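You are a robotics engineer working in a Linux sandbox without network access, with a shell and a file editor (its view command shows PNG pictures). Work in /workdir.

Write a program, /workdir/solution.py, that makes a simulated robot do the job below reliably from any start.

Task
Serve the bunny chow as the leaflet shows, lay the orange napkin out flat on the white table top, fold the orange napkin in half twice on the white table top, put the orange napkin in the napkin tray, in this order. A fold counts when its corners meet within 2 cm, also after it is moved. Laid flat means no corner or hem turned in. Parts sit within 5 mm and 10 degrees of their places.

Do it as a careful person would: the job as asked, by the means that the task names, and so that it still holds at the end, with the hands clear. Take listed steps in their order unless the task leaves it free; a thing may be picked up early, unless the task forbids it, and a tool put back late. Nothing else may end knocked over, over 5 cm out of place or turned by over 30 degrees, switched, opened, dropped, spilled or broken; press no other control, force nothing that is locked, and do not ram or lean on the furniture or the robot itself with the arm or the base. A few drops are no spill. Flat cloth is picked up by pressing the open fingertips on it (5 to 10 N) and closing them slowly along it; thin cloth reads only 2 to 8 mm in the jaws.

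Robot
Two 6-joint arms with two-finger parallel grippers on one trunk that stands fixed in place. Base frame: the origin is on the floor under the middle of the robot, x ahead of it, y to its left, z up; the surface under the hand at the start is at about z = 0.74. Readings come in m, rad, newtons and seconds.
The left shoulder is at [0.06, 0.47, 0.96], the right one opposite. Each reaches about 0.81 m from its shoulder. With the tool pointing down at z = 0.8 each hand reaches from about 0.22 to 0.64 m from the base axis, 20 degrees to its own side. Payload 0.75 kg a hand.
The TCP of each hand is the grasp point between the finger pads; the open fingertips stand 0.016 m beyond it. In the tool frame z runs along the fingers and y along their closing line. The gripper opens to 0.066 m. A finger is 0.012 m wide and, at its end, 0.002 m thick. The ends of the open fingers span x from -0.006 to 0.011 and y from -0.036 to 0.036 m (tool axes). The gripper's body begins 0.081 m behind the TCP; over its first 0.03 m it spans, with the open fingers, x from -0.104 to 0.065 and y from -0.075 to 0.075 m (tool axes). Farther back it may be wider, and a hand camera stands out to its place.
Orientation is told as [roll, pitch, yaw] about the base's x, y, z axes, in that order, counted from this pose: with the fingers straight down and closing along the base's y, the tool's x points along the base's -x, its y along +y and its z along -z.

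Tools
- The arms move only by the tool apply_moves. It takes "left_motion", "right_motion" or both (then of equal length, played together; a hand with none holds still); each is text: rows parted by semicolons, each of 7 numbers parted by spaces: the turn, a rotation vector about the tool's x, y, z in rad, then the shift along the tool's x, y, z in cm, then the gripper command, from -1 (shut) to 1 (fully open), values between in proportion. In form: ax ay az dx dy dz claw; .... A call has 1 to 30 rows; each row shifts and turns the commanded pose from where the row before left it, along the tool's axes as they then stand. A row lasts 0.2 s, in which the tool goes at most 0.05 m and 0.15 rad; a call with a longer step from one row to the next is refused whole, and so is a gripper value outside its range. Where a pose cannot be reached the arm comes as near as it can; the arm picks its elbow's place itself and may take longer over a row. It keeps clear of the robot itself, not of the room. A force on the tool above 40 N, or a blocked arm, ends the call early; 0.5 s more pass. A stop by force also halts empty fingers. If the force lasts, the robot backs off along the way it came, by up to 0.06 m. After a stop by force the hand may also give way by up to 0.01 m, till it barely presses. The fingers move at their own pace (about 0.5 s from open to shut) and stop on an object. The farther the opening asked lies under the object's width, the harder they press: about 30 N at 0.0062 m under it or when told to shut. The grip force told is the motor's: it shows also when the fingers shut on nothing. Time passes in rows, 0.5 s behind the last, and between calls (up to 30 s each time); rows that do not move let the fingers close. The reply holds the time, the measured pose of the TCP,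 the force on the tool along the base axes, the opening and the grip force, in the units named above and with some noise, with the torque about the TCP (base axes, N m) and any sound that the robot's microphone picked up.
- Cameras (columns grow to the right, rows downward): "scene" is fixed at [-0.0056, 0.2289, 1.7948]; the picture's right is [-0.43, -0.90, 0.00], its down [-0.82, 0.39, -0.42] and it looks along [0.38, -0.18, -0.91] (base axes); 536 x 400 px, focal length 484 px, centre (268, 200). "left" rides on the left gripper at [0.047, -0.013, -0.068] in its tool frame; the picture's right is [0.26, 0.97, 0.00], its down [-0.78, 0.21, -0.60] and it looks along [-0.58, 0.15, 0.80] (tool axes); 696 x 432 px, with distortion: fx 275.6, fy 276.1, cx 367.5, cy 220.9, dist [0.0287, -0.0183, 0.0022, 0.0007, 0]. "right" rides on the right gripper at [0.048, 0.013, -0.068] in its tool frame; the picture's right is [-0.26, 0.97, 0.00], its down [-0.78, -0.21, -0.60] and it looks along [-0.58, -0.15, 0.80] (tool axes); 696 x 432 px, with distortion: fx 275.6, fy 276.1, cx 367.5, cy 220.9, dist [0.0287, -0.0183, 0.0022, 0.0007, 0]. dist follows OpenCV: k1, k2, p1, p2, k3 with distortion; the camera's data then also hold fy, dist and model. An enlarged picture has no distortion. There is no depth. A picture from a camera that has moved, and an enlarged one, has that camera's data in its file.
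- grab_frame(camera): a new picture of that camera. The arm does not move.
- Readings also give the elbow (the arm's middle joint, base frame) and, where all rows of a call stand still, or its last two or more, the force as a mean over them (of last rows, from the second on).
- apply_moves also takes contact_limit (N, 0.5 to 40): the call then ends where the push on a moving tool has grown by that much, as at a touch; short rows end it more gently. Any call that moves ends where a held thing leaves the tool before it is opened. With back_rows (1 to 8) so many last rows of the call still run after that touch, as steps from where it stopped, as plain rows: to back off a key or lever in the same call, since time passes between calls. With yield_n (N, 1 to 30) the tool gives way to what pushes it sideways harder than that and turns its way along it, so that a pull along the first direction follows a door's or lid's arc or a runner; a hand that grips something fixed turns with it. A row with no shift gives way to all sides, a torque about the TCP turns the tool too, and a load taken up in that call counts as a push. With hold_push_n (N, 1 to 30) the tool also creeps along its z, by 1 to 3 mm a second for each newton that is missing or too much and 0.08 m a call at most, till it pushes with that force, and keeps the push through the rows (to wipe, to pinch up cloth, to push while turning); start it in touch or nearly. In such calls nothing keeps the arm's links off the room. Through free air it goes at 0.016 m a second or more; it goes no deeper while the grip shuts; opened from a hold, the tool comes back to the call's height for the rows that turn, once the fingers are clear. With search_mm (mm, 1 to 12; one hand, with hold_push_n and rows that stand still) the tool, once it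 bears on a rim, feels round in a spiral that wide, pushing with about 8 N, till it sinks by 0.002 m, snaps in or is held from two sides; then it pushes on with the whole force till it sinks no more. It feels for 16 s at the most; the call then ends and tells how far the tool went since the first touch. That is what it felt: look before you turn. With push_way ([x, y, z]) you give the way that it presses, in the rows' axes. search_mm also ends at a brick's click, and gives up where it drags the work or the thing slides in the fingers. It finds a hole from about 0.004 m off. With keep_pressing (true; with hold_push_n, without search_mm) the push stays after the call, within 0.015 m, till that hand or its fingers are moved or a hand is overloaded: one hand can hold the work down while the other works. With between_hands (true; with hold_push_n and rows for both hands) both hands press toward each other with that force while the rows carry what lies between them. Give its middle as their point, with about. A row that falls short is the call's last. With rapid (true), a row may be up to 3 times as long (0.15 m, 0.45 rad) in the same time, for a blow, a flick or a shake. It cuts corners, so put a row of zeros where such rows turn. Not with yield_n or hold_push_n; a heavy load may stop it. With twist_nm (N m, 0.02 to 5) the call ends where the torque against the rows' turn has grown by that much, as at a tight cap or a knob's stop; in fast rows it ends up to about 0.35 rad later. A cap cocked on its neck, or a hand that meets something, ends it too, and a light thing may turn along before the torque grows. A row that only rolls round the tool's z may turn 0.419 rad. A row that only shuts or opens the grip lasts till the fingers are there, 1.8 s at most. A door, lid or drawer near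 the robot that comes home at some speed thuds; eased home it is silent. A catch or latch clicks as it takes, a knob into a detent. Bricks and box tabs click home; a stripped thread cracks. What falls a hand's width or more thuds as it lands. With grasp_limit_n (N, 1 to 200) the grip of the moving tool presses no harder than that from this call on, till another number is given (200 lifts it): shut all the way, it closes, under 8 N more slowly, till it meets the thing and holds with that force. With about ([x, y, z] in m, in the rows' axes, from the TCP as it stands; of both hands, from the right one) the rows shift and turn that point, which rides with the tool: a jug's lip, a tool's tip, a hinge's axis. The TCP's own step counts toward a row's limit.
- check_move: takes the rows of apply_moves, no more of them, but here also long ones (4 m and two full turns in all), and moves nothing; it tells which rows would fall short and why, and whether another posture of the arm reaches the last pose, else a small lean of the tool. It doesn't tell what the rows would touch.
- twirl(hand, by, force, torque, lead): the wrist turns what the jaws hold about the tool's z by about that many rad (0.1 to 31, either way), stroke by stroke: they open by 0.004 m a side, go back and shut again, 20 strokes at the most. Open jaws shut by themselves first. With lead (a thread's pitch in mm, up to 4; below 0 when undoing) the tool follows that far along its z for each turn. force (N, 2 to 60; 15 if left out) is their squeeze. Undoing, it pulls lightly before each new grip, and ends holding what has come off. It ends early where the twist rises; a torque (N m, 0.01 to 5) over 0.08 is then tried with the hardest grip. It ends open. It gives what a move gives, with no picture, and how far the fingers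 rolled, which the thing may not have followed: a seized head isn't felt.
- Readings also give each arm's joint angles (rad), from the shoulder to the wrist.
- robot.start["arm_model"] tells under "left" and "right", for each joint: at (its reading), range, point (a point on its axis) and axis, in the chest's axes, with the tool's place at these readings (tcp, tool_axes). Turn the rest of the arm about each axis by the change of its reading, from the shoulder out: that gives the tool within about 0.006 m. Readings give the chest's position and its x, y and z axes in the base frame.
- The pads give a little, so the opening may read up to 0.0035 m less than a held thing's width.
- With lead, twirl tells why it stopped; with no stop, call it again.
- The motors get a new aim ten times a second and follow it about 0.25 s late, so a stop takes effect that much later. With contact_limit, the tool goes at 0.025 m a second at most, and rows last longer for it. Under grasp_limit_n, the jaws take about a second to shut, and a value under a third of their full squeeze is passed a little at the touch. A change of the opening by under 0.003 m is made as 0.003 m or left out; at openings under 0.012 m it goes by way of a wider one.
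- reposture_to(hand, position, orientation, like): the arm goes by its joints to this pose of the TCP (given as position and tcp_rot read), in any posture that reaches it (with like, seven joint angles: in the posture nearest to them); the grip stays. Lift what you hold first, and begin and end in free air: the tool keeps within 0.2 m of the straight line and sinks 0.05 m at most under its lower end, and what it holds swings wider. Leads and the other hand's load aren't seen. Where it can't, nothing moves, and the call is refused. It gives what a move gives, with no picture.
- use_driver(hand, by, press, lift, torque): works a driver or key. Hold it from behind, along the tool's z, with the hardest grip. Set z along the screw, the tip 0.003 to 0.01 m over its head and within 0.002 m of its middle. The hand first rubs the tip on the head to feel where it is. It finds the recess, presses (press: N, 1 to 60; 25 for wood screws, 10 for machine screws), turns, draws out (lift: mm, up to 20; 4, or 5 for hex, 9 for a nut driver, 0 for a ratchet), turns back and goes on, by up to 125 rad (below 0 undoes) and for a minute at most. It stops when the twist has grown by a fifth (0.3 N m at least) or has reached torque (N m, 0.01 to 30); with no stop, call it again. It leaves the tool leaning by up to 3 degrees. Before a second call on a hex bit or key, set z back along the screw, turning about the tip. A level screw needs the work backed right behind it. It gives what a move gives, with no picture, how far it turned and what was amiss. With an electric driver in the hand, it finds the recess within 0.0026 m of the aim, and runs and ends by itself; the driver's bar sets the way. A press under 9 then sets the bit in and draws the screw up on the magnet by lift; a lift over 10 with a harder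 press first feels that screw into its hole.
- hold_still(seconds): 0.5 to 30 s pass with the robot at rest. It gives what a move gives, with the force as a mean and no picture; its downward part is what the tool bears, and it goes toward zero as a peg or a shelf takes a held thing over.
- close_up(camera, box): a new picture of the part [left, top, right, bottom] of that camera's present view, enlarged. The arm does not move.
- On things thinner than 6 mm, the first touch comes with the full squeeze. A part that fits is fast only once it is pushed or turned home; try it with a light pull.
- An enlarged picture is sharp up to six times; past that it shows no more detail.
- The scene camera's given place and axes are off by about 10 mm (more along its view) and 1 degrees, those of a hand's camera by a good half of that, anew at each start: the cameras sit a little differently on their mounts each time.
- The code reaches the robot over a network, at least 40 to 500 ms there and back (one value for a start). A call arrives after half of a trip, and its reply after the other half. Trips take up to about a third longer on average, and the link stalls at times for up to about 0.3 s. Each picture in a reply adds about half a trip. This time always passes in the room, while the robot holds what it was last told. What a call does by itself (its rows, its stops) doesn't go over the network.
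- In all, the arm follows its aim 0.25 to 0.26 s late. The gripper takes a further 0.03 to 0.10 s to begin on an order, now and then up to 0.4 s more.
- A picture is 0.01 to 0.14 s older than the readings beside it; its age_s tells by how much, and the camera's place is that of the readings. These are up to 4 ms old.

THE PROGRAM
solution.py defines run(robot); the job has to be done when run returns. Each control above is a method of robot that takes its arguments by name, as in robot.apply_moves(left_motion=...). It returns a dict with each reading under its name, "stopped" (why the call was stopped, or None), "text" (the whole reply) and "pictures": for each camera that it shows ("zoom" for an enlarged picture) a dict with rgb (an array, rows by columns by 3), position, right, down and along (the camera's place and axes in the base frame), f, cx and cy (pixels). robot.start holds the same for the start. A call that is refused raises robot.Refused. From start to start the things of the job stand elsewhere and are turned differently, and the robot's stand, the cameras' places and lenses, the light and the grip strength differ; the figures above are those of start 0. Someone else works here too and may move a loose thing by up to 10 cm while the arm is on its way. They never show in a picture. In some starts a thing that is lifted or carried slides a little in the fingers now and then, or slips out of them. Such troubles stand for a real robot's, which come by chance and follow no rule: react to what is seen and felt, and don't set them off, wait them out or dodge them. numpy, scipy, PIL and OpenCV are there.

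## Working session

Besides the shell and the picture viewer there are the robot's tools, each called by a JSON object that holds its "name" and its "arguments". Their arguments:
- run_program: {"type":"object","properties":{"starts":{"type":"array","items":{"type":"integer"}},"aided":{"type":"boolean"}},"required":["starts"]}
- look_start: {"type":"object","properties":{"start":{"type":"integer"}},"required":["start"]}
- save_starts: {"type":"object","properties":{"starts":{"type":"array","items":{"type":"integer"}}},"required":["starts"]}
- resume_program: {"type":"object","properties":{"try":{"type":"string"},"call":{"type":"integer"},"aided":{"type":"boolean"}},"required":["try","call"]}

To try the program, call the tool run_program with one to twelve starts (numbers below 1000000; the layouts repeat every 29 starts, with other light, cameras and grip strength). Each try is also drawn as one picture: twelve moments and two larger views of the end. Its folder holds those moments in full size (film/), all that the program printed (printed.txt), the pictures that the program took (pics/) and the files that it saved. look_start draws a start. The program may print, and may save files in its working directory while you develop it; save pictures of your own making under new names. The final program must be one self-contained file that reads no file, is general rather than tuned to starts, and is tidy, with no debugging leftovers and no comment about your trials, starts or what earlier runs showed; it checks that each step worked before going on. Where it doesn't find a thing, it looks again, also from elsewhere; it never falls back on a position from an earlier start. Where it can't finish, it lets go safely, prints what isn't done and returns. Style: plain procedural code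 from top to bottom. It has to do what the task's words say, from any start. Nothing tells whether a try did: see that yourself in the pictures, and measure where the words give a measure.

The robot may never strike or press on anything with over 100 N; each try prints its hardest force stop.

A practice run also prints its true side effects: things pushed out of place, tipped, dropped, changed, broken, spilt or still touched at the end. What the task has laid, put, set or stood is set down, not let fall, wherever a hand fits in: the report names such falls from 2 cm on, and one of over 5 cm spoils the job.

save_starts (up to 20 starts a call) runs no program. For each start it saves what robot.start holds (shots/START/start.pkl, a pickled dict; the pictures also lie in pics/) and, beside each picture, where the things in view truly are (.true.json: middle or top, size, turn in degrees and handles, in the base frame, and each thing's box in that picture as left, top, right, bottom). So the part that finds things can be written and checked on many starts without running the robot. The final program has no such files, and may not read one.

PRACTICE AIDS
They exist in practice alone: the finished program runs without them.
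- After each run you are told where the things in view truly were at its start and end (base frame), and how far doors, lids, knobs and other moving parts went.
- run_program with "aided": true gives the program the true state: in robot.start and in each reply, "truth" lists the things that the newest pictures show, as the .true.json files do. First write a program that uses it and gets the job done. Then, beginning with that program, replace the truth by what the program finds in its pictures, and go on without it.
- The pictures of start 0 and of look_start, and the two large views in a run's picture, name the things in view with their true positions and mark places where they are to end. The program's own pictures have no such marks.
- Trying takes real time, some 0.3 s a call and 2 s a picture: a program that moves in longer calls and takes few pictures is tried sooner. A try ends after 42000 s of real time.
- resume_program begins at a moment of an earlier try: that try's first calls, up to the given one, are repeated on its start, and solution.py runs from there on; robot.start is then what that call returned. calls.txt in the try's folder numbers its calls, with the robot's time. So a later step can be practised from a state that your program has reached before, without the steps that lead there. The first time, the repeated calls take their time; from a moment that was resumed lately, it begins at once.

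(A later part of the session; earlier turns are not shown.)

```bash
cd /workdir && cat src/p7_napkin.py
```

```text
# ---------------------------------------------------------------- seeing the napkin

def cloth_map(views, middle, radius, step):
    """A grid of points on the table, and how much each looks like the napkin; NaN where it is not seen."""
    points = at_height(grid(middle - radius, middle + radius, step), TABLE + 0.002)
    like = from_above(views, [likeness(view, "cloth") for view in views], points)
    for name in ("board", "tray"):
        like[distance_to(name, points)[0] < 0.004] = 0.0
    return points[..., :2], like


def find_corners(views, middle, radius, step=0.002):
    """Square corners of the cloth that lie flat on the table, as rows of [x, y, the way inward, score]."""
    half = int(0.04 / step)
    points, like = cloth_map(views, middle, radius + half * step, step)
    like, points = np.nan_to_num(like, nan=0.5), points[half:-half, half:-half]
    offsets, angles, scores = grid((-half * step,) * 2, ((half + 0.5) * step,) * 2, step), np.arange(0, 2 * np.pi, 0.08), []
    for angle in angles:
        u, v = offsets @ way(angle - np.pi / 4), offsets @ way(angle + np.pi / 4)
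        zones = [(like, (np.minimum(u, v) > 0.001) & (np.maximum(u, v) < 0.009))]
        for across, along in ((u, v), (v, u)):
            zones += [(image, (np.abs(across - side) < 0.002) & (np.abs(along - 0.018) < 0.018)) for image, side in ((like, 0.003), (1 - like, -0.003))]
        scores.append(np.prod([cv2.matchTemplate(image, (zone / zone.sum()).astype(np.float32), cv2.TM_CCORR) for image, zone in zones], 0))
    best, inward = np.max(scores, 0), angles[np.argmax(scores, 0)]
    peaks = (best == ndimage.maximum_filter(best, half)) & (best > 0.3)
    return np.c_[points[peaks], inward[peaks], best[peaks]][np.argsort(-best[peaks])]


def see_napkin():
    """Look down on the napkin until all of its outline has been seen.  Gives the pictures, or None."""
    for shift in (None, 0.03, -0.04):
        if shift or JOB["cloth"] is None:
            for hand in HANDS:
                travel(hand, overview_poses(hand, (shift or 0.0) * SIDE[hand])[0])
            JOB["cloth"] = find_cloth(overview(HANDS, shift or 0.0), (0.15, -0.4), (0.8, 0.7))
        if JOB["cloth"] is None:
            continue
        middle = (JOB["cloth"].min(0) + JOB["cloth"].max(0)) / 2
        views, targets = [], [middle + [0.06, -0.03], middle + [-0.06, 0.0]]
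        while targets and len(views) < 5:
            views.append(look_at("left", targets.pop(), 0.35))
            JOB["cloth"] = find_cloth(views, middle - 0.3, middle + 0.3, 0.002)
            if JOB["cloth"] is not None and not targets:
                around = at_height(JOB["cloth"] + 0.012 * unit(JOB["cloth"] - JOB["cloth"].mean(0)), TABLE)
                hidden = np.isnan(from_above(views, [likeness(view, "table") for view in views], around[None])[0])
                hidden &= ~behind_leaflet(views[0]["eye"], around)
                targets = [around[hidden][hidden.sum() // 2]] if hidden.sum() > 2 else []
        if JOB["cloth"] is not None:
            return views
    return None


DIAGONAL = 0.416


def cloth_box():
    """The middle and the turn of the smallest rectangle around the napkin."""
    middle, _, degrees = cv2.minAreaRect((JOB["cloth"] * 1000).astype(np.float32))
    return np.r_[np.array(middle) / 1000, wrap(np.radians(degrees), np.pi / 2)]


def cloth_share():
    """The share of its full area that the napkin covers."""
    return cv2.contourArea((JOB["cloth"] * 1000).astype(np.float32)) / (1000 * NAPKIN) ** 2


def spread_corners(views):
    """The corners of the spread napkin: far left, near left, near right, far right.
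    For one that is turned in, the middle of the fold stands in with a score of 0."""
    box = cloth_box()
    found, corners = find_corners(views, box[:2], 0.24), []
    for outward in box[2] + np.pi / 4 + np.arange(4) * np.pi / 2:
        out, aside = own_frame(np.r_[box[:2], outward], JOB["cloth"]).T
        tip = JOB["cloth"][out.argmax()]
        near = found[(length(found[:, :2] - tip) < 0.016) & (np.abs(wrap(found[:, 2] - outward - np.pi)) < 0.5)]
        corners.append(near[0] if len(near) else np.r_[JOB["cloth"][(out - 0.25 * np.abs(aside)).argmax()], outward + np.pi, 0.0])
    return np.array(corners)


def side_lengths(corners):
    return np.sort(length(corners[:, :2] - np.roll(corners[:, :2], 1, 0)))


def blunt_corners():
    """Where the napkin's outline juts out, as rows like those of find_corners: a corner may be turned in there."""
    hull = cv2.approxPolyDP(cv2.convexHull((JOB["cloth"] * 1000).astype(np.float32)), 11, True)[:, 0] / 1000
    inward = unit(np.roll(hull, 1, 0) - hull) + unit(np.roll(hull, -1, 0) - hull)
    return np.c_[hull, heading(inward), 0.1 * length(inward)][length(inward) > 0.7]


def heap_corners(views):
    """The true corners that show on the crumpled napkin, and the blunt ones between them."""
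    found = find_corners(views, JOB["cloth"].mean(0), 0.24)[:8]
    return np.vstack([found, *(corner for corner in blunt_corners() if (length(found[:, :2] - corner[:2]) > 0.03).all())])


def choose_corners(views, lifts, facing):
    """The corners to lift the napkin by, for each hand, and whether they end its far (1) or near (-1) hem; the hem that was
    held last is shunned.  The more lifts were in vain, the more is left to chance, and now and then one hand shakes the napkin out."""
    spread = cloth_share() > 0.6
    found = spread_corners(views) if spread else heap_corners(views)
    farness = -0.6 * facing * min(lifts, 3) + 0.2 if spread else 5 / (1 + lifts ** 2)
    merit = found[:, 3] + farness * found[:, 0] + JOB["dice"].normal(0, 0.05 * min(lifts, 5), len(found))
    print('   found', found.round(2).tolist())  #D
    pairs = [(merit[i] + merit[j] + 6 * min(length(a - b), 0.24) + a[1] - b[1], i, j) for i, a in enumerate(found[:, :2])
             for j, b in enumerate(found[:, :2]) if 0.13 < length(a - b) < NAPKIN + 0.02 and a[1] - b[1] > 0.3 * length(a - b)]
    if not pairs or (lifts + 1) % (6 if spread else 4) == 0:
        corner = found[merit.argmax()]
        return {"left" if corner[1] > JOB["spot"][1] - 0.05 else "right": corner}, 1
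    left, right = found[list(max(pairs)[1:])]
    aside = own_frame(np.r_[left[:2], heading(right[:2] - left[:2])], JOB["cloth"].mean(0))[1]
    return {"left": left, "right": right}, 1 if aside < 0 else -1


# ---------------------------------------------------------------- handling the napkin

TIME_ALLOWED = 1250.0
MOST_LIFTS = 16
PINCH = 0.036
INSET = np.array([0.03, 0.005])
RETRIES = ((0.0, 0.0), (0.003, 0.3), (0.003, -0.3), (0.007, 0.0))
LEAN = -0.45
# The way of a hand that lets the napkin hang and draws it down: how far ahead of the napkin's place it is, and its height.
HANGING = np.array([(-0.11, 0.31), (-0.163, 0.29), (-0.078, 0.188), (0.022, 0.104), (0.128, 0.05), (0.122, 0.02)])


def cloth_pose(hand, point, height, yaw, opening=0.0, lean=0.0):
    """The pose nearest to this lean that reaches this point with this yaw, and its cost.  For a pinch, the fingertips are level."""
    angles = combinations(np.arange(-0.9, 0.91, 0.075) if opening < PINCH / 2 else [0.0], np.arange(-0.9, 0.91, 0.075), [yaw])
    poses = unwound(hand, np.c_[np.tile(at_height(point, TABLE + height), (len(angles), 1)), angles])
    cost = awkwardness(hand, poses, np.full(len(poses), opening), ["heap"]) + (angles[:, :2] - [0, lean]) ** 2 @ [4 + 800 * opening, 4]
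    return poses[cost.argmin()], cost.min()


def holds(hands):
    return all(gap(hand) > 0.001 for hand in hands)


def close_along(openings):
    """Close the fingers slowly to these openings while the hands creep, which keeps them closing evenly against the cloth."""
    rows = int(max(gap(hand) - opening for hand, opening in openings.items()) / 0.006) + 1
    return play({hand: [np.r_[raised(ARM[hand]["goal"], 0.0001 * step), gap(hand) + (opening - gap(hand)) * step / rows]
                        for step in range(1, rows + 1)] for hand, opening in openings.items()})


def gather(poses, openings, rests):
    """Press the open fingertips on the cloth and close them along it to the openings that are to remain: a ridge rises between them."""
    for hand in poses:
        ARM[hand]["opening"] = openings[hand]
    glide({hand: raised(pose, 0.04) for hand, pose in poses.items()}, pace=0.015, grasp_limit_n=200)
    lower(poses, [0.022, 0.01, 0.003])
    for _ in range(3):
        press(poses, 7.0, 0.012)
        print('   touch', *[(str(((where(h) - poses[h]) * 1e3).round()[:3].astype(int)) + ' %.0fN %.0f' % (push_felt(h), gap(h) * 1e3)) for h in poses], end='')  #D
        if close_along(rests) or all(gap(hand) < rest + 0.004 for hand, rest in rests.items()):
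            break
    print(' loose', [round(gap(h) * 1e3) for h in poses], end='')  #D


def shut(hands):
    """Shut the fingers on the ridge between them.  True if all hands hold it."""
    if max(map(gap, hands)) > 0.017:
        close_along(dict.fromkeys(hands, 0.013))
    for _ in range(3):
        play({hand: [np.r_[raised(ARM[hand]["goal"], 0.0001), 0.0]] for hand in hands})
        if all(JOB["reply"][hand + "_grasp_force"] > 15 or gap(hand) < 0.004 for hand in hands):
            break
    print(' gap', [(gap(h), round(JOB['reply'][h + '_grasp_force'])) for h in hands], _, [round((where(h)[2] - TABLE) * 1e3) for h in hands])  #D
    return holds(hands)


def lift_off(hands, height=0.07):
    glide({hand: raised(where(hand), height) for hand in hands}, pace=0.015)
    for hand in hands:
        renew_aim(hand)


def smooth_down(poses, shift=(0.0, 0.0)):
    """Set the pinched cloth down, and stroke the pinch flat with the fingers, which open as the hands go on by this shift."""
    lower(poses, [0.014, 0.003])
    press(poses, 4.0, 0.012)
    steps = np.linspace(0.3, 1, 8)[:, None]
    play({hand: np.r_[ARM[hand]["goal"], 0.0] + steps * np.r_[shift, 0, 0, 0, 0, PINCH + 0.01] for hand in poses})
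    lift_off(poses)


def hover(poses):
    """Bring the open hands over these poses; a hand that has none goes out of the way."""
    for hand in HANDS:
        if hand not in poses:
            park(hand)
    for hand in sorted(poses, key=lambda hand: abs(ARM[hand]["goal"][1])):
        travel(hand, raised(backed(poses[hand], 0.06), 0.02), OPENING, skip=["heap"])


def closer_corner(hand, corner):
    """A corner as this hand's own camera shows it; the corner as given if only cloth is seen there, else None."""
    view = look(hand)
    found = find_corners([view], corner[:2], 0.02)
    if len(found) and found[0, 3] > 0.45 and abs(wrap(found[0, 2] - corner[2])) < 0.5:
        print('   corner', hand, (found[0] - corner).round(3))  #D
        return found[0]
    like = np.nan_to_num(cloth_map([view], corner[:2] + 0.03 * way(corner[2]), 0.01, 0.002)[1], nan=1.0).mean()
    print('   no corner', hand, like, found[:1])  #D
    return corner if like > 0.5 else None


def corner_pose(hand, corner, facing):
    """The pose and cost of a pinch at this corner whose ridge runs about along the hem to the other hand.
    After a pinch that has missed, the next is set farther in and turned another way."""
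    hem, side = corner[2] + np.array([1, -1]) * facing * SIDE[hand] * np.pi / 4
    (deeper, rather), plans = RETRIES[ARM[hand]["misses"] % len(RETRIES)], []
    for twist in np.arange(-0.6, 0.61, 0.15):
        inset = INSET + deeper + PINCH / 2 * np.abs([np.sin(twist), np.cos(twist)])
        pose, cost = cloth_pose(hand, corner[:2] + inset @ way(np.array([hem, side])), 0.0, hem + twist, PINCH, LEAN)
        plans.append((pose, cost + 4 * abs(twist - rather * facing * SIDE[hand])))
    return min(plans, key=lambda plan: plan[1])


def slide(route, opening=0.0):
    """Press the fingertips on the cloth at the first of these poses and slide it along the table through the others."""
    hover(route[0])
    glide({hand: raised(pose, 0.04) for hand, pose in route[0].items()}, pace=0.015, opening=opening)
    lower(route[0], [0.022, 0.012, 0.004])
    for poses in route[1:]:
        press(poses, 4.0, 0.012)
        glide({hand: raised(pose, 0.003) for hand, pose in poses.items()}, pace=0.01, fine=True)
    lift_off(route[0])


def stroke(start, shift):
    """Draw this point of the cloth along the table, with the hand that reaches it best."""
    plans = []
    for hand in HANDS:
        yaw = bearing(hand, start + shift / 2)
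        (first, first_cost), (last, last_cost) = (cloth_pose(hand, point, 0.0, yaw) for point in (start, start + shift))
        plans.append((first_cost + last_cost, hand, first, last))
    cost, hand, first, last = min(plans, key=lambda plan: plan[0])
    print('   stroke', hand, round(cost, 1), first[:2], shift)  #D
    if cost < 100:
        slide([{hand: first}, {hand: last}])


def outward_stroke(hand, corner, inward, pull):
    """The first and last pose of a fingertip that draws this corner outward, from as near to it as the hand reaches."""
    plans = []
    for inset, twist in combinations([0.016, 0.04, 0.07, 0.1], [-0.8, 0.0, 0.8]):
        last, cost = cloth_pose(hand, corner + (inset - pull) * inward, 0.0, bearing(hand, corner) + twist)
        first = last + np.r_[pull * inward, 0, 0, 0, 0]
        plans.append((cost + strain(hand, first) + 150 * inset, first, last))
    print('   pull', hand, round(min(p[0] for p in plans), 1), round(pull, 3))  #D
    return min(plans, key=lambda plan: plan[0])[1:]


def tighten(corners, diagonal, rather):
    """Draw the ridges out of the napkin: two fingertips pull the ends of its slacker diagonal apart; of two alike, rather this one."""
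    slacks = diagonal - length(corners[:2, :2] - corners[2:, :2])
    first = (slacks + 0.012 * (corners[:2, 3] * corners[2:, 3] == 0) + 0.008 * (np.arange(2) == rather)).argmax()
    ends, pull = corners[[first, first + 2]], np.clip(slacks[first] / 2 + 0.004, 0.008, 0.028)
    across = ends[1, :2] - ends[0, :2]
    strokes = {hand: outward_stroke(hand, end[:2], SIDE[hand] * unit(across), pull) for hand, end in zip(HANDS, ends)}
    slide([{hand: strokes[hand][step] for hand in HANDS} for step in (0, 1)])


def work_place(yaw):
    """Where the napkin is to lie for both hands to reach it, turned so."""
    return np.r_[JOB["spot"][0], min(JOB["spot"][1], 0.0) if yaw else JOB["spot"][1], yaw]


def is_astray(yaw):
    """True if the napkin lies too far from its place, or too much askew."""
    off = cloth_box() - work_place(yaw)
    return length(off[:2]) > 0.05 or abs(wrap(off[2], np.pi / 2)) > 0.25


def shift_napkin(yaw, new_yaw):
    """Slide the napkin to its place and turn it from about one yaw to another, with a fingertip of each hand."""
    places = np.linspace(cloth_box() + [0.0, 0.0, yaw], work_place(new_yaw), 7 if new_yaw != yaw else 4)
    slide([{hand: cloth_pose(hand, laid([0.0, SIDE[hand] * 0.12], place), 0.0, place[2] + np.pi / 2)[0] for hand in HANDS} for place in places])
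    JOB["cloth"] = places[-1, :2] + circle(0.1)


def unroll(facing):
    """Slide the spread napkin away from its far (1) or near (-1) hem, and back: what is turned under there clings to the table and rolls out."""
    for aheads in ([-0.06, -0.09, -0.12], [0.02, 0.042, 0.064]):
        places = cloth_box() + np.outer(aheads, [facing, 0.0, 0.0])
        slide([{hand: cloth_pose(hand, laid([0.0, SIDE[hand] * 0.11], place), 0.0, np.pi / 2)[0] for hand in HANDS} for place in places])
        nap('   unroll %d' % facing)  #D


def poses_over_spot(hands, ahead, aside, height, opening=0.0):
    """These hands, leaning outward, so far ahead of the middle of the napkin's place and each so far to its own side."""
    return {hand: cloth_pose(hand, JOB["spot"] + [ahead, SIDE[hand] * aside], height, -SIDE[hand] * np.pi / 2, opening, LEAN)[0] for hand in hands}


def hands_span():
    return length(where("left")[:2] - where("right")[:2])


def hang_taut(ahead, height):
    """Lift the napkin and part the hands until the hem between them holds them back.  Gives the span at which it is just taut."""
    start = min(0.2, hands_span())
    glide(poses_over_spot(HANDS, ahead, start / 2, height), pace=0.02)
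    for span in np.arange(start + 0.008, 0.33, 0.008):
        if not holds(HANDS):
            break
        creep(poses_over_spot(HANDS, ahead, span / 2, height))
        if span - hands_span() > 0.0035:
            break
    return hands_span() - 0.004


def hang_and_lay(hands, facing):
    """Let the napkin hang free from the corners in hand and draw it down onto its place:
    by two corners along a side, by one along the diagonal."""
    span = hang_taut(HANGING[0][0] * facing, HANGING[0][1]) if len(hands) == 2 else None
    print('   span', span, [gap(h) for h in HANDS]); nap()  #D
    hands = [hand for hand in hands if holds([hand])]
    for hand in HANDS:
        if hand not in hands:
            park(hand)
    if not hands:
        JOB["cloth"] = None
        return
    ahead, height = HANGING.T
    steps = np.c_[ahead * facing, np.full(len(ahead), span / 2), height] if len(hands) == 2 else np.c_[ahead, ahead, 1.3 * height]
    route = [poses_over_spot(hands, *step) for step in steps]
    glide({hand: [poses[hand] for poses in route[:-1]] for hand in hands}, pace=0.02)
    glide(route[-1], pace=0.01)
    nap()  #D
    smooth_down(poses_over_spot(hands, *steps[-1, :2], 0.0, PINCH / 3), (0.023 * np.sign(steps[-1, 0]), 0.0))
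    JOB["cloth"] = JOB["spot"] + circle(0.1)


def take_corners(corners, facing, skim=0.0):
    """Pinch these corners, each with its hand, and lift them a little.  True if all are still held.
    To take the upper of two layers alone, the fingers shut so much higher, on the top of the ridge."""
    hover({hand: corner_pose(hand, corner, facing)[0] for hand, corner in corners.items()})
    seen = {hand: closer_corner(hand, corner) for hand, corner in corners.items()}
    if any(corner is None for corner in seen.values()):
        return False
    poses = {hand: corner_pose(hand, corner, facing)[0] for hand, corner in seen.items()}
    print('   take', poses)  #D
    gather(poses, dict.fromkeys(poses, PINCH), dict.fromkeys(poses, 0.013))
    if skim:
        creep({hand: raised(where(hand), skim) for hand in poses})
    if shut(poses):
        glide({hand: raised(where(hand), 0.09) for hand in poses}, pace=0.015)
        nap('   tested %s %s' % (skim, [gap(h) for h in poses]))  #D
    for hand in poses:
        ARM[hand]["misses"] = 0 if holds([hand]) else ARM[hand]["misses"] + 1
    if holds(poses) and (not skim or max(map(gap, poses)) < 0.00215):
        return True
    smooth_down(poses)
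    return False


def time_left():
    return TIME_ALLOWED - JOB["reply"]["time"]


def lay_flat():
    """Spread the napkin on its place.  Gives the pictures in which it is seen to lie flat there, or None."""
    pulls, lifts, facing = 0, 0, 1
    while lifts < MOST_LIFTS and time_left() > 0:
        views = see_napkin()
        if views is None:
            return None
        corners, share = spread_corners(views), cloth_share()
        slack, shortest = DIAGONAL - length(corners[:2, :2] - corners[2:, :2]).min(), side_lengths(corners)[0]
        turned_in = corners[:, 3].min() == 0 or shortest < 0.2855
        nap('LAY share %.3f slack %.0f side %.0f %s' % (share, slack * 1e3, shortest * 1e3, corners[:, 3].round(2))); topmap('lay', views, cloth_box()[:2], marks=corners[:, :2])  #D
        if share > 0.75 and pulls < 6 and is_astray(0.0):
            pulls += 1
            shift_napkin(0.0, 0.0)
        elif not turned_in and share > 0.935 - 0.004 * pulls and slack < 0.01 + 0.002 * pulls:
            return views
        elif turned_in and share > 0.83 and pulls == 2:
            pulls += 1
            unroll(facing)
        elif share > min(0.75 + 0.03 * pulls, 0.88) and pulls < 6:
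            pulls += 1
            tighten(corners, DIAGONAL, pulls % 2)
        else:
            (corners, facing), pulls, lifts = choose_corners(views, lifts, facing), 0, lifts + 1
            print('   pair', facing, {h: c.round(3) for h, c in corners.items()})  #D
            cost, hand = max((corner_pose(hand, corner, facing)[1], hand) for hand, corner in corners.items())
            if cost > 3:
                start = corners[hand][:2] + 0.02 * way(corners[hand][2])
                stroke(start, np.clip(JOB["spot"] + [0.05 * facing, SIDE[hand] * 0.12] - start, -0.08, 0.08))
            elif take_corners(corners, facing):
                hang_and_lay(list(corners), facing)
    return None
```

```bash
cd /workdir && cat src/p6_board.py; cat ex.py e70.py e83.py; cat dev_hooks.py
```

```text
# ---------------------------------------------------------------- making room for the napkin

NAPKIN = 0.298


def napkin_spot():
    """The middle of the place where the napkin is to be spread: before the leaflet, beside the tray."""
    farthest = PLACE["leaflet"][0] if "leaflet" in PLACE else JOB["edge"] + 0.41
    x = min(max(JOB["edge"] + 0.185, 0.42), farthest - 0.185)
    return np.array([max(x, 0.365), min(0.03, outline("tray")[:, 1].min() - 0.19)])


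def see_board():
    """Measure the board, looking farther around where it has been moved."""
    hand = nearer_hand(PLACE["board"])
    for distance, reach in ((0.3, 0.04), (0.36, 0.14)):
        view = look_at(hand, PLACE["board"], distance)
        if measure(view, "board", 0.0) or measure(view, "board", reach):
            return True
    return False


def push_poses(hand, sign):
    """Leaning poses with both fingertips at the side of the board from which it is pushed to the left (1) or right (-1)."""
    yaw = PLACE["board"][2]
    push = sign * np.pi / 2 + wrap(yaw - sign * np.pi / 2, np.pi / 2)
    touch = PLACE["board"][:2] - SIZE["board"][int(abs(np.cos(push - yaw)) < 0.7)] * way(push)
    return unwound(hand, [[*touch, TABLE + 0.007, 0.0, -lean * np.cos(flip), push + flip]
                          for lean in np.arange(0.2, 1.05, 0.1) for flip in (0.0, np.pi)])


def slide_board(target):
    """Push the board, with what is on it, sideways to this point.  True once it is seen there."""
    for _ in range(8):
        if not see_board():
            return False
        ahead, aside = np.clip(target[:2] - PLACE["board"][:2], -0.06, 0.06)
        print('   slide', PLACE['board'], target)  #D
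        if abs(aside) < 0.012:
            return True
        sign, plans = np.sign(aside), []
        before = np.array([0, -0.014 * sign, 0, 0, 0, 0])
        after = np.array([np.clip(ahead, -0.2 * abs(aside), 0.2 * abs(aside)), aside, 0, 0, 0, 0])
        for hand in HANDS:
            poses = push_poses(hand, sign)
            cost = (awkwardness(hand, poses, np.full(len(poses), OPENING), ["board", "heap"]) + np.abs(poses[:, 4])
                    + strain(hand, poses + before) + strain(hand, poses + after))
            plans.append((cost.min(), hand, cost.argmin()))
        cost, hand, choice = min(plans)
        if cost > 100:
            return False
        planned = push_poses(hand, sign)[choice]
        print('   push', hand, planned, cost)  #D
        park(other(hand))
        travel(hand, raised(planned + before, 0.06), OPENING)
        measure(look(hand), "board", 0.14)
        pose = push_poses(hand, sign)[choice]
        if length(pose[:2] - planned[:2]) < 0.015:
            lower({hand: pose + before}, [0.03, 0.012, 0.0])
            creep({hand: pose + after}, pace=0.005)
            creep({hand: raised(pose + after + before, 0.008)})
            glide({hand: raised(pose + after + before, 0.07)}, pace=0.012, fine=True)
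            renew_aim(hand)
            settle("board", PLACE["board"] + after[:3])
    return False


def make_room():
    """Push the board to the right until the napkin has room beside it."""
    excess = outline("board")[:, 1].max() - (JOB["spot"][1] - 0.195)
    return excess < 0.012 or slide_board(PLACE["board"][:2] - [0, excess])
def resume(robot, base, tag):
    restore(robot, base + '_' + _os.getcwd().split('_')[-1], tag); _DEV['n'] = 0
def nap(tag=''):
    n = truth('orange napkin'); C = np.array(n['own_corners'])
    print(tag, ' '.join('%d,%d,%d' % (c[0] * 1e3, c[1] * 1e3, round(c[2] * 1e3 - 740)) for c in C), 'open', n['lies_open'], 'top', round(n['top_z'] * 1e3 - 740), 'd01,12,23,30,02,13', [int(round(1000*np.linalg.norm(C[a] - C[b]))) for a,b in ((0,1),(1,2),(2,3),(3,0),(0,2),(1,3))]); return C
def top(name='top'):
    vs=see_napkin();nap(name);Q=spread_corners(vs);topmap(name,vs,cloth_box()[:2],marks=Q[:,:2]);print('   Q',Q[:,3].round(2),(length(Q[:,:2]-np.roll(Q[:,:2],1,0))*1e3).round(),'area %.3f'%(cv2.contourArea((JOB['cloth']*1e3).astype(np.float32))/298**2));return vs,Q
def RUN(): return int(_os.getcwd().split('/')[-1][:3])
def rel(tag=''):
    n=truth('orange napkin');C=np.array(n['own_corners']);D=length(C[:,None]-C[None])
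    u=unit(C[:,:2].mean(0)-np.array(n['centre'][:2]));a=heading(u)+np.pi/4;R=(C-C[3]);R[:,:2]=np.c_[R[:,:2]@way(a),R[:,:2]@way(a+np.pi/2)]
    print(tag,'max %d'%round(D.max()*1e3),'rel',' '.join('%d,%d,%d'%tuple(np.round(r*1e3)) for r in R[:3]),'c3',(C[3]*1e3-[0,0,740]).round(),'open',n['lies_open'],'top',round(n['top_z']*1e3-740))
def meet(tag,fw=None):
    """each lifted corner less the corner that it is to meet: ahead, to the left, up"""
    n=truth('orange napkin');C=np.array(n['own_corners'])
    if fw is not None:
        o=np.argsort(C[:,:2]@fw);lf=np.array([-fw[1],fw[0]]);P=[(i,[j for j in o[2:] if (i-j)%2][0] if length(C[o[0]]-C[o[1]])<.1 else min(o[2:],key=lambda j:abs((C[j]-C[i])[:2]@lf))) for i in sorted(o[:2],key=lambda i:-C[i,1] if length(C[o[0]]-C[o[1]])>.1 else C[i,2])]
        _DEV['meet']=(fw,lf,P);nap(tag);return
    fw,lf,P=_DEV['meet']
    print(tag,' '.join('%d>%d: %d,%d,%d'%(i,j,round((C[i]-C[j])[:2]@fw*1e3),round((C[i]-C[j])[:2]@lf*1e3),round((C[i]-C[j])[2]*1e3)) for i,j in P),'open',n['lies_open'],'top',round(n['top_z']*1e3-740))
def stack(tag, d=None):
    """corners less the lowest one: along d, to the left, up"""
    n=truth('orange napkin');C=np.array(n['own_corners'])
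    if d is not None:
        a=C[:,:2]@d;o=np.argsort(-a);lf=np.array([-d[1],d[0]])
        if min(length(C[i]-C[j]) for i in range(4) for j in range(i))>.15:
            o=sorted(o[:2],key=lambda i:-C[i,:2]@lf);P=[(min((j for j in range(4) if j not in o),key=lambda j:abs((C[j]-C[i])[:2]@lf)),i) for i in o]
        else:
            tb=max(o[:2],key=lambda i:i in _DEV['tops']);lb=o[0]+o[1]-tb;ta=[i for i in _DEV['tops'] if i!=tb][0];la=6-tb-lb-ta;P=[(lb,tb),(la,tb),(ta,tb)]
        if len(P)==2: _DEV['tops']=[p[0] for p in P]
        _DEV['stack']=(d,lf,P)
    d,lf,P=_DEV['stack'];D=length(C[:,None]-C[None])
    print(tag,' '.join('%d>%d: %d,%d,%d'%(i,j,round((C[i]-C[j])[:2]@d*1e3),round((C[i]-C[j])[:2]@lf*1e3),round((C[i]-C[j])[2]*1e3)) for i,j in P),'| z',round(C[P[0][1],2]*1e3-740),'top',round(n['top_z']*1e3-740),'max %d'%round(D.max()*1e3) if len(P)==3 else '')
def side(tag,target,yaw,hand='left',r=0.05,dist=.075):
    travel(hand,unwound(hand,np.r_[target[:2]-dist*way(yaw),.80,0,-.65,yaw]),OPENING)
    v=look(hand);u=project(v,np.array([target]))[0];s=r*276/length(v['eye']-target)
    p=JOB['robot'].close_up(camera=hand,box=[int(max(0,u[0]-s*1.6)),int(max(0,u[1]-s)),int(min(696,u[0]+s*1.6)),int(min(432,u[1]+s))])['pictures']['zoom']
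    _DEV['n']+=1;cv2.imwrite('x%02d_%s.png'%(_DEV['n'],tag),p['rgb'][...,::-1])
def lax():
    _lil=globals()['lies_in_layers']
    def lies(layers):
        global spread_corners
        sc=spread_corners;got=[]
        def keep(v): got.append(sc(v));return got[-1]
        spread_corners=keep
        try: r=_lil(layers)
        finally: spread_corners=sc
        if r is None: print('   CHECK',layers,'BAD')
        return got[-1] if got else None
    globals()['lies_in_layers']=lies
def zoom(tag,hand='right',r=.035):
    v=look(hand);t=where(hand)[:3]+[0,0,.006];u=project(v,np.array([t]))[0];s=r*276/length(v['eye']-t)
    p=JOB['robot'].close_up(camera=hand,box=[int(max(0,u[0]-s*1.3)),int(max(0,u[1]-s)),int(min(696,u[0]+s*1.3)),int(min(432,u[1]+s))])['pictures']['zoom']
    _DEV['n']+=1;cv2.imwrite('x%02d_%s.png'%(_DEV['n'],tag),p['rgb'][...,::-1])
def ends(tag):
    n=truth('orange napkin');C=np.array(n['own_corners']);d,lf,P=_DEV['stack'];o=[P[0][1],P[0][0],P[2][0],P[1][0]] if len(P)==3 else [P[0][1],P[0][0],P[1][1],P[1][0]]
    if tag=='start': _DEV['C0']=C;return
    D=(C-_DEV['C0'])*1e3
    print('  ',tag,' '.join('%d: %d,%d'%(i,round(-D[i,:2]@d),round(-D[i,:2]@lf)) for i in o),'top',round(n['top_z']*1e3-740))
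_ck=checkpoint
def checkpoint(tag):
    n=_DEV.setdefault('cks',{});n[tag]=n.get(tag,0)+1;_ck(tag if n[tag]==1 else '%s%d'%(tag,n[tag]))
def ends(tag):
    n=truth('orange napkin');C=np.array(n['own_corners']);d,lf,Q=_DEV['stack']
    if len(Q)<3: return
    o=[Q[0][1],Q[0][0],Q[2][0],Q[1][0]]
    if tag=='start': _DEV['C0']=C;return
    D=(C-_DEV['C0'])*1e3;a=-D[o,:2]@d;b=-D[o,:2]@lf
    print('  ',tag,'U %.0f L %.0f shift %.0f/%.0f y %.0f,%.0f'%(a[0]-a[2],a[1]-a[3],(a[0]+a[2])/2,(a[1]+a[3])/2,b[0],b[2]),'top',round(n['top_z']*1e3-740))
def START(): return int(_os.getcwd().split('start')[-1])
def judge(reaches,yaw):
    C=np.array(truth('orange napkin')['own_corners']);d,lf,Q=_DEV['stack']
    if len(Q)==3:
        o=[Q[0][1],Q[2][0],Q[0][0],Q[1][0]];r=own_frame(np.r_[where('right')[:2],yaw],C[o])*1e3;r[::2,0]*=-1
        ok=abs(r[0,0]-r[1,0])<16 and abs(r[2,0]-r[3,0])<22 and np.abs(r[:2,0]-r[2:,0]).max()<17
    else:
        o=[Q[1][1],Q[1][0],Q[0][1],Q[0][0]];r=np.vstack([own_frame(np.r_[where(h)[:2],yaw],C[o[2*i:2*i+2]]) for i,h in enumerate(HANDS)])*1e3;r[::2,0]*=-1
        ok=abs(r[0,0]-r[1,0])<20 and abs(r[2,0]-r[3,0])<20
    print('LIFTED',len(Q)-1,'seen',(reaches*1e3).round().astype(int).tolist(),'true',r[:,0].round().astype(int),r[:,1].round().astype(int),'h',[round((where(h)[2]-TABLE)*1e3) for h in HANDS],[gap(h) for h in HANDS],ok)
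    _DEV['att']=_DEV.get('att',0)+(len(Q)==3)
    return holds(HANDS) and (ok or _DEV['att']>=3)
_run=run
def run(robot):
    try: _run(robot)
    finally:
        print('END',JOB['done'],JOB['reply']['time'])
        for n in JOB['done'][:6]: seat_truth(n)
        dump()
def report(layers,views,excess,unfilled,hump):
    JOB['tag']=None;n=truth('orange napkin');C=np.array(n['own_corners']);D=length(C[:,None]-C[None])
    bad=D.max() if layers==4 else np.sort(D,1)[:,1].max()
    print('CHECK',layers,'true %d top %d'%(round(bad*1e3),round(n['top_z']*1e3-740)),'excess',(excess*1e3).round(),'unfilled %.3f hump %.0f'%(unfilled,hump*1e3))
    if layers==4: rel('F2')
    topmap('L%d'%layers,views[1:],cloth_box()[:2])
_dump=dump
def dump():
    _LOG[:]=[e for e in _LOG if e['tag'] in ('L2','L4','relief2','relief4','lifted')][-30:];_JL.clear();JOB['robot'].start=None;_dump()

_srv=serve
def serve(name):
    r=_srv(name)
    if not r: say('SERVE FAILED',name)
    return r or name=='spoon'
_ease=ease_down
def ease_down(routes):
    _ease(routes);stack('   laid %s'%[round(gap(h)*1e4) for h in HANDS])
_dress=dress
def dress():
    r=_dress();print('DRESS',r);return r
TIME_ALLOWED=1250.


# ---- development hooks
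import pickle as _pk, time as _time, copy as _copy, os as _os
np.set_printoptions(precision=4, suppress=True, linewidth=170)
_LOG = []
_DEV = dict(calls=0, n=0, truth={})
_mv = make_view
def make_view(hand, picture):
    v = _mv(hand, picture)
    _LOG.append(dict(hand=hand, picture=picture, reply={k: x for k, x in JOB['reply'].items() if k != 'pictures'}, arm=_copy.deepcopy(ARM), place=_copy.deepcopy(PLACE), level=dict(LEVEL), tag=JOB.get('tag'), truth=_copy.deepcopy(_DEV['truth']), call=_DEV['calls']))
    v['n'] = len(_LOG) - 1
    return v
class _Proxy:
    def __init__(s, r):
        s.r = r; s.start = r.start; s.Refused = r.Refused; s.note(r.start)
    def note(s, reply):
        for t in reply.get('truth', []): _DEV['truth'][t['name']] = t
    def __getattr__(s, k):
        f = getattr(s.r, k)
        def g(**a):
            r = f(**a); _DEV['calls'] += 1; s.note(r)
            if k == 'apply_moves' and (r['stopped'] or any(' hand' in q for q in r)): print('   [%d] stop:' % _DEV['calls'], (r['stopped'] or '')[11:70], [(q[:5], r[q][7:80]) for q in r if ' hand out' in q])
            return r
        return g
_begin = begin
def begin(robot):
    _begin(_Proxy(robot))
def truth(name):
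    for k, t in _DEV['truth'].items():
        if name in k and 'centre' in t: return t
def checkpoint(tag):
    print('checkpoint', tag, 'call', _DEV['calls'], 'time', JOB['reply']['time'])
    _pk.dump(dict(arm=ARM, place=PLACE, level=LEVEL, dev=_DEV, job={k: v for k, v in JOB.items() if k != 'robot'}), open('ck_%s.pkl' % tag, 'wb'))
def restore(robot, run, tag):
    d = _pk.load(open('/workdir/runs/%s/ck_%s.pkl' % (run, tag), 'rb'))
    ARM.update(d['arm']); [a.setdefault('trail', TRAIL.copy()) for a in ARM.values()]; PLACE.update(d['place']); LEVEL.update(d.get('level', {})); JOB.update(d['job']); _DEV.update(d['dev']); JOB['robot'] = _Proxy(robot)
def dump():
    _pk.dump(dict(log=_LOG, jl=_JL, arm=ARM, place=PLACE, start=JOB['robot'].start, job={k: v for k, v in JOB.items() if k not in ('robot', 'reply')}), open('log.pkl', 'wb'))
def st(tag='', hands=HANDS):
    r = JOB['reply']
    print(tag, 't', r['time'], *['%s %s F%s gap %.4f g%.0f' % (h[0], where(h).round(4), r[h + '_wrist_force'], gap(h), r[h + '_grasp_force']) for h in hands])
def snap(name, cam='scene', at=None, rad=0.3):
    r = JOB['robot']
    if cam == 'scene' and at is not None:
        if 'scene' not in _DEV: _DEV['scene'] = {k: v for k, v in r.grab_frame(camera='scene')['pictures']['scene'].items() if k != 'rgb'}
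        p = _DEV['scene']; l = (np.asarray(at) - p['position']) @ camera_axes(p); u, v = l[:2] / l[2] * p['f'] + [p['cx'], p['cy']]; s = rad * p['f'] / l[2]
        p = r.close_up(camera='scene', box=[int(max(0, u - s * 1.34)), int(max(0, v - s)), int(min(536, u + s * 1.34)), int(min(400, v + s))])['pictures']['zoom']
    elif cam == 'scene': p = r.grab_frame(camera=cam)['pictures'][cam]
    else: p = r.grab_frame(camera=cam)['pictures'][cam]; make_view(cam, p)
    _DEV['n'] += 1
    cv2.imwrite('x%02d_%s.png' % (_DEV['n'], name), p['rgb'][..., ::-1])
def nap(tag=''):
    n = truth('orange napkin'); C = np.array(n['own_corners'])
    print(tag, 'nap', n['own_corners'], n['lies_open'], n['top_z'], np.round([np.linalg.norm(C[a] - C[(a + 1) % 4]) for a in range(4)], 3), {k: v for k, v in n.items() if k not in ('own_corners', 'lies_open', 'top_z', 'box', 'name', 'corners', 'centre')}); return C
def topmap(name, views, c, rad=.22, marks=()):
    pts = at_height(grid(np.asarray(c[:2]) - rad, np.asarray(c[:2]) + rad, rad / 320), TABLE)
    im = np.dstack([from_above(views, [np.where(v['free'], v['rgb'][..., k] / v['white'][k] * 200, np.nan).astype(np.float32) for v in views], pts) for k in (2, 1, 0)])
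    im = np.ascontiguousarray(np.clip(np.nan_to_num(im), 0, 255).astype(np.uint8)[::-1, ::-1])
    px = lambda p: (int((c[1] + rad - p[1]) * 320 / rad), int((c[0] + rad - p[0]) * 320 / rad))
    for x in np.arange(0, .9, .1):
        for y in np.arange(-.7, .8, .1): cv2.drawMarker(im, px((x, y)), (255, 0, 0), 0, 7)
    cv2.putText(im, '%.2f %.2f' % tuple(c[:2]), (500, 630), 0, .6, (255, 0, 0), 2)
    t = truth('orange napkin')
    for i, p in enumerate(t['own_corners'] if t else []): cv2.circle(im, px(p), 3, (0, 255, 0), -1); cv2.putText(im, str(i), px(p), 0, .6, (0, 160, 0), 2)
    for p in marks: cv2.circle(im, px(p), 5, (255, 0, 255), 1)
    _DEV['n'] += 1; cv2.imwrite('x%02d_%s.png' % (_DEV['n'], name), im)
_NM={'loaf':'curry','plug':'plug','spoon':'spoon','chutney':'chutney','carrot':'carrot','raita':'raita'}
def seat_truth(n):
    b,t=truth('board'),truth(_NM[n]);B=np.r_[b['centre'][:2],np.radians(b['yaw'])]
    print('   TRUE',n,((own_frame(B,np.array(t['centre']))-SEATS[n][:2])*1e3).round(1),'yaw',round(np.degrees(wrap(np.radians(t['yaw'])-B[2],PERIOD.get(n,1e-9)))),'tilt',t['tilt'],t['foot_top_z'])
_JL = []
_play0 = play
def play(paths, **o):
    q0 = {h: (inverse(h, *ARM[h]['aim']), read_joints(h)) for h in paths}
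    cm = {h: joints_for(h, np.asarray(p)[:, :6]) + ARM[h]['lead'] for h, p in paths.items()}
    r = _play0(paths, **o)
    for h in paths: _JL.append(dict(hand=h, c0=q0[h][0], q0=q0[h][1], cmd=cm[h], q=read_joints(h), ok=r, o=o, call=_DEV['calls'], tag=JOB.get('tag'), F=JOB['reply'][h + '_wrist_force'], gap=gap(h)))
    return r
import builtins as _b
def say(*a): _b.print(*a); print(*a)
def print(*a, **k):
    with open('dev.txt', 'a') as f: _b.print(*a, **k, file=f)
def aim_truth(view, name, hold):
    t = truth(_NM[name]); tip, tool = view['tool']; mid = tip + tool @ (hold[0] + hold[1] @ [0, 0, SIZE[name][3] / 2])
    base = truth('curry') if name == 'plug' else truth('board'); est = PLACE['loaf' if name == 'plug' else 'board']
    if t and base: print('   EST-TRUE held', ((mid - t['centre']) * 1e3).round(1), 'base', ((est[:2] - base['centre'][:2]) * 1e3).round(1), 'yaw %.0f' % np.degrees(where(view['hand'])[5]))
def sidemap(view, points, ahead, hem):
    im = np.dstack([from_above([view], [np.where(view['free'], view['rgb'][..., k] / view['white'][k] * 200, np.nan).astype(np.float32)], points) for k in (2, 1, 0)])
    im = cv2.resize(np.clip(np.nan_to_num(im), 0, 255).astype(np.uint8), None, fx=3, fy=3)
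    for a in ahead: cv2.drawMarker(im, (int((hem + .025) * 3000), int((a + .095) * 3000)), (255, 0, 0), 0, 15, 2)
    _DEV['n'] += 1; cv2.imwrite('x%02d_side.png' % _DEV['n'], im[::-1])
```

```bash
cd /workdir && ls runs/198_start104 | head -80 && grep -n -E "checkpoint|slide|push|TRUE|stop|END|NAPKIN" runs/198_start104/dev.txt | cut -c1-200
```

```text
calls.txt
ck_f2.pkl
ck_flat.pkl
ck_room.pkl
ck_served.pkl
ck_tray.pkl
ck_turned.pkl
ck_turned2.pkl
dev.txt
film
film.png
log.pkl
pics
printed.txt
solution.py
x01_lay.png
x02_lay.png
x03_lay.png
x04_lay.png
x05_L2.png
x06_strip.png
x07_strip.png
x08_strip.png
x09_L4.png
x10_beside.png
x11_tray.png
4:   EST-TRUE held [-4.4 -6.5 -0.5] base [-4.1 -5.9] yaw -1
7:   TRUE loaf [2.  0.9] yaw 1 tilt 0 [0.749, 0.809]
9:   TRUE loaf [1.  0.9] yaw 0 tilt 0 [0.749, 0.809]
13:   EST-TRUE held [-6.  -6.6  6. ] base [-5.8 -6.6] yaw 178
16:   TRUE plug [-0.1  2.9] yaw 0 tilt 9 [0.795, 0.827]
18:   TRUE plug [-0.1  2.9] yaw 0 tilt 9 [0.8, 0.833]
22:   EST-TRUE held [-4.5 -6.  -0.9] base [-4.6 -7. ] yaw 209
25:   TRUE chutney [-1.9  0.3] yaw 0 tilt 0 [0.749, 0.781]
29:   EST-TRUE held [-4.8 -5.2  0.1] base [-4.7 -6. ] yaw 74
32:   TRUE carrot [-0.9  0.2] yaw 0 tilt 0 [0.749, 0.781]
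36:   EST-TRUE held [-3.9 -6.5 -0.5] base [-5.  -5.7] yaw 178
39:   TRUE raita [0.1 0.8] yaw 0 tilt 0 [0.749, 0.781]
43:   EST-TRUE held [-3.  -7.7 -1.2] base [-5.  -5.9] yaw -91
46:   EST-TRUE held [-2.8 -7.5 -0.1] base [-4.8 -4.8] yaw -92
49:   TRUE spoon [ 0.3 -0.3] yaw 0 tilt 0 [0.749, 0.761]
50:checkpoint served call 258 time 351.2
51:NAPKIN spot [0.42 0.03] 0.22600000000000012 [ 0.6297 -0.088  -0.124 ] [0.4338 0.4676 1.3451]
52:   slide [ 0.3572 -0.0197  1.547 ] [ 0.3573 -0.2789]
53:   push left [0.3599 0.0922 0.747  0.     0.4    1.547 ] 0.413898457889802
54:   slide [ 0.3566 -0.0796  1.5561] [ 0.3573 -0.2789]
55:   push left [0.3583 0.0324 0.747  0.     0.4    1.5561] 0.41389845788980084
56:   slide [ 0.3555 -0.1414  1.5595] [ 0.3573 -0.2789]
57:   push left [ 0.3567 -0.0294  0.747   0.      0.6     1.5595] 0.6000000000000001
58:   slide [ 0.3548 -0.204   1.5619] [ 0.3573 -0.2789]
59:   push right [ 0.3558 -0.092   0.747   0.      0.3     1.5619] 0.47413498206293303
60:   slide [ 0.3544 -0.2652  1.5664] [ 0.3573 -0.2789]
61:   push right [ 0.3549 -0.1532  0.747   0.      0.4     1.5664] 0.4138984578897983
62:   slide [ 0.3544 -0.2806  1.5754] [ 0.3573 -0.2789]
63:checkpoint room call 325 time 488.4
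83:   stripes [-0.39  0.55]   stripes [ 0.51 -0.36]checkpoint flat call 408 time 634.0
97:checkpoint turned call 469 time 756.9
110:checkpoint turned2 call 522 time 851.1
129:checkpoint f2 call 575 time 948.4
131:   slide costs [1005, 1202, 2, 3, 1, 2, 2, 3] [ 0.388  -0.004   3.1416] [0.381  0.238  1.3457]
141:checkpoint tray call 621 time 1025.1
142:   slide [ 0.3544 -0.2806  1.5744] [ 0.3572 -0.0225  1.5569]
143:   push right [ 0.3548 -0.3926  0.747   0.      0.2    -1.5672] 0.2974397503992544
144:   slide [ 0.3553 -0.2207  1.5629] [ 0.3572 -0.0225  1.5569]
145:   push right [ 0.3544 -0.3327  0.747   0.      0.2    -1.5787] 0.29743975039925563
146:   slide [ 0.3559 -0.1604  1.5607] [ 0.3572 -0.0225  1.5569]
147:   push right [ 0.3548 -0.2724  0.747   0.      0.2    -1.5809] 0.2974397503992495
148:   slide [ 0.3573 -0.1014  1.5517] [ 0.3572 -0.0225  1.5569]
149:   push right [ 0.3552 -0.2134  0.747   0.      0.2    -1.5899] 0.2974397503992529
150:   slide [ 0.3592 -0.0407  1.5437] [ 0.3572 -0.0225  1.5569]
151:   push right [ 0.3561 -0.1526  0.747   0.      0.2    -1.5979] 0.29743975039925186
152:   slide [ 0.3595 -0.0232  1.5359] [ 0.3572 -0.0225  1.5569]
153:END ['loaf', 'plug', 'chutney', 'carrot', 'raita', 'spoon', 'napkin laid flat', 'first fold', 'second fold', 'napkin in the tray', 'board back in its place'] 1144.9
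154:   TRUE loaf [2.  1.9] yaw 0 tilt 8 [0.749, 0.816]
155:   TRUE plug [-332.9  -11.9] yaw -88 tilt 0 [0.74, 0.764]
156:   TRUE chutney [-0.8 -0.7] yaw 0 tilt 0 [0.749, 0.781]
157:   TRUE carrot [-0.9  0.2] yaw 0 tilt 0 [0.749, 0.781]
158:   TRUE raita [0.1 0.8] yaw 0 tilt 0 [0.749, 0.781]
159:   TRUE spoon [-0.7 -1.3] yaw 0 tilt 0 [0.749, 0.761]
```

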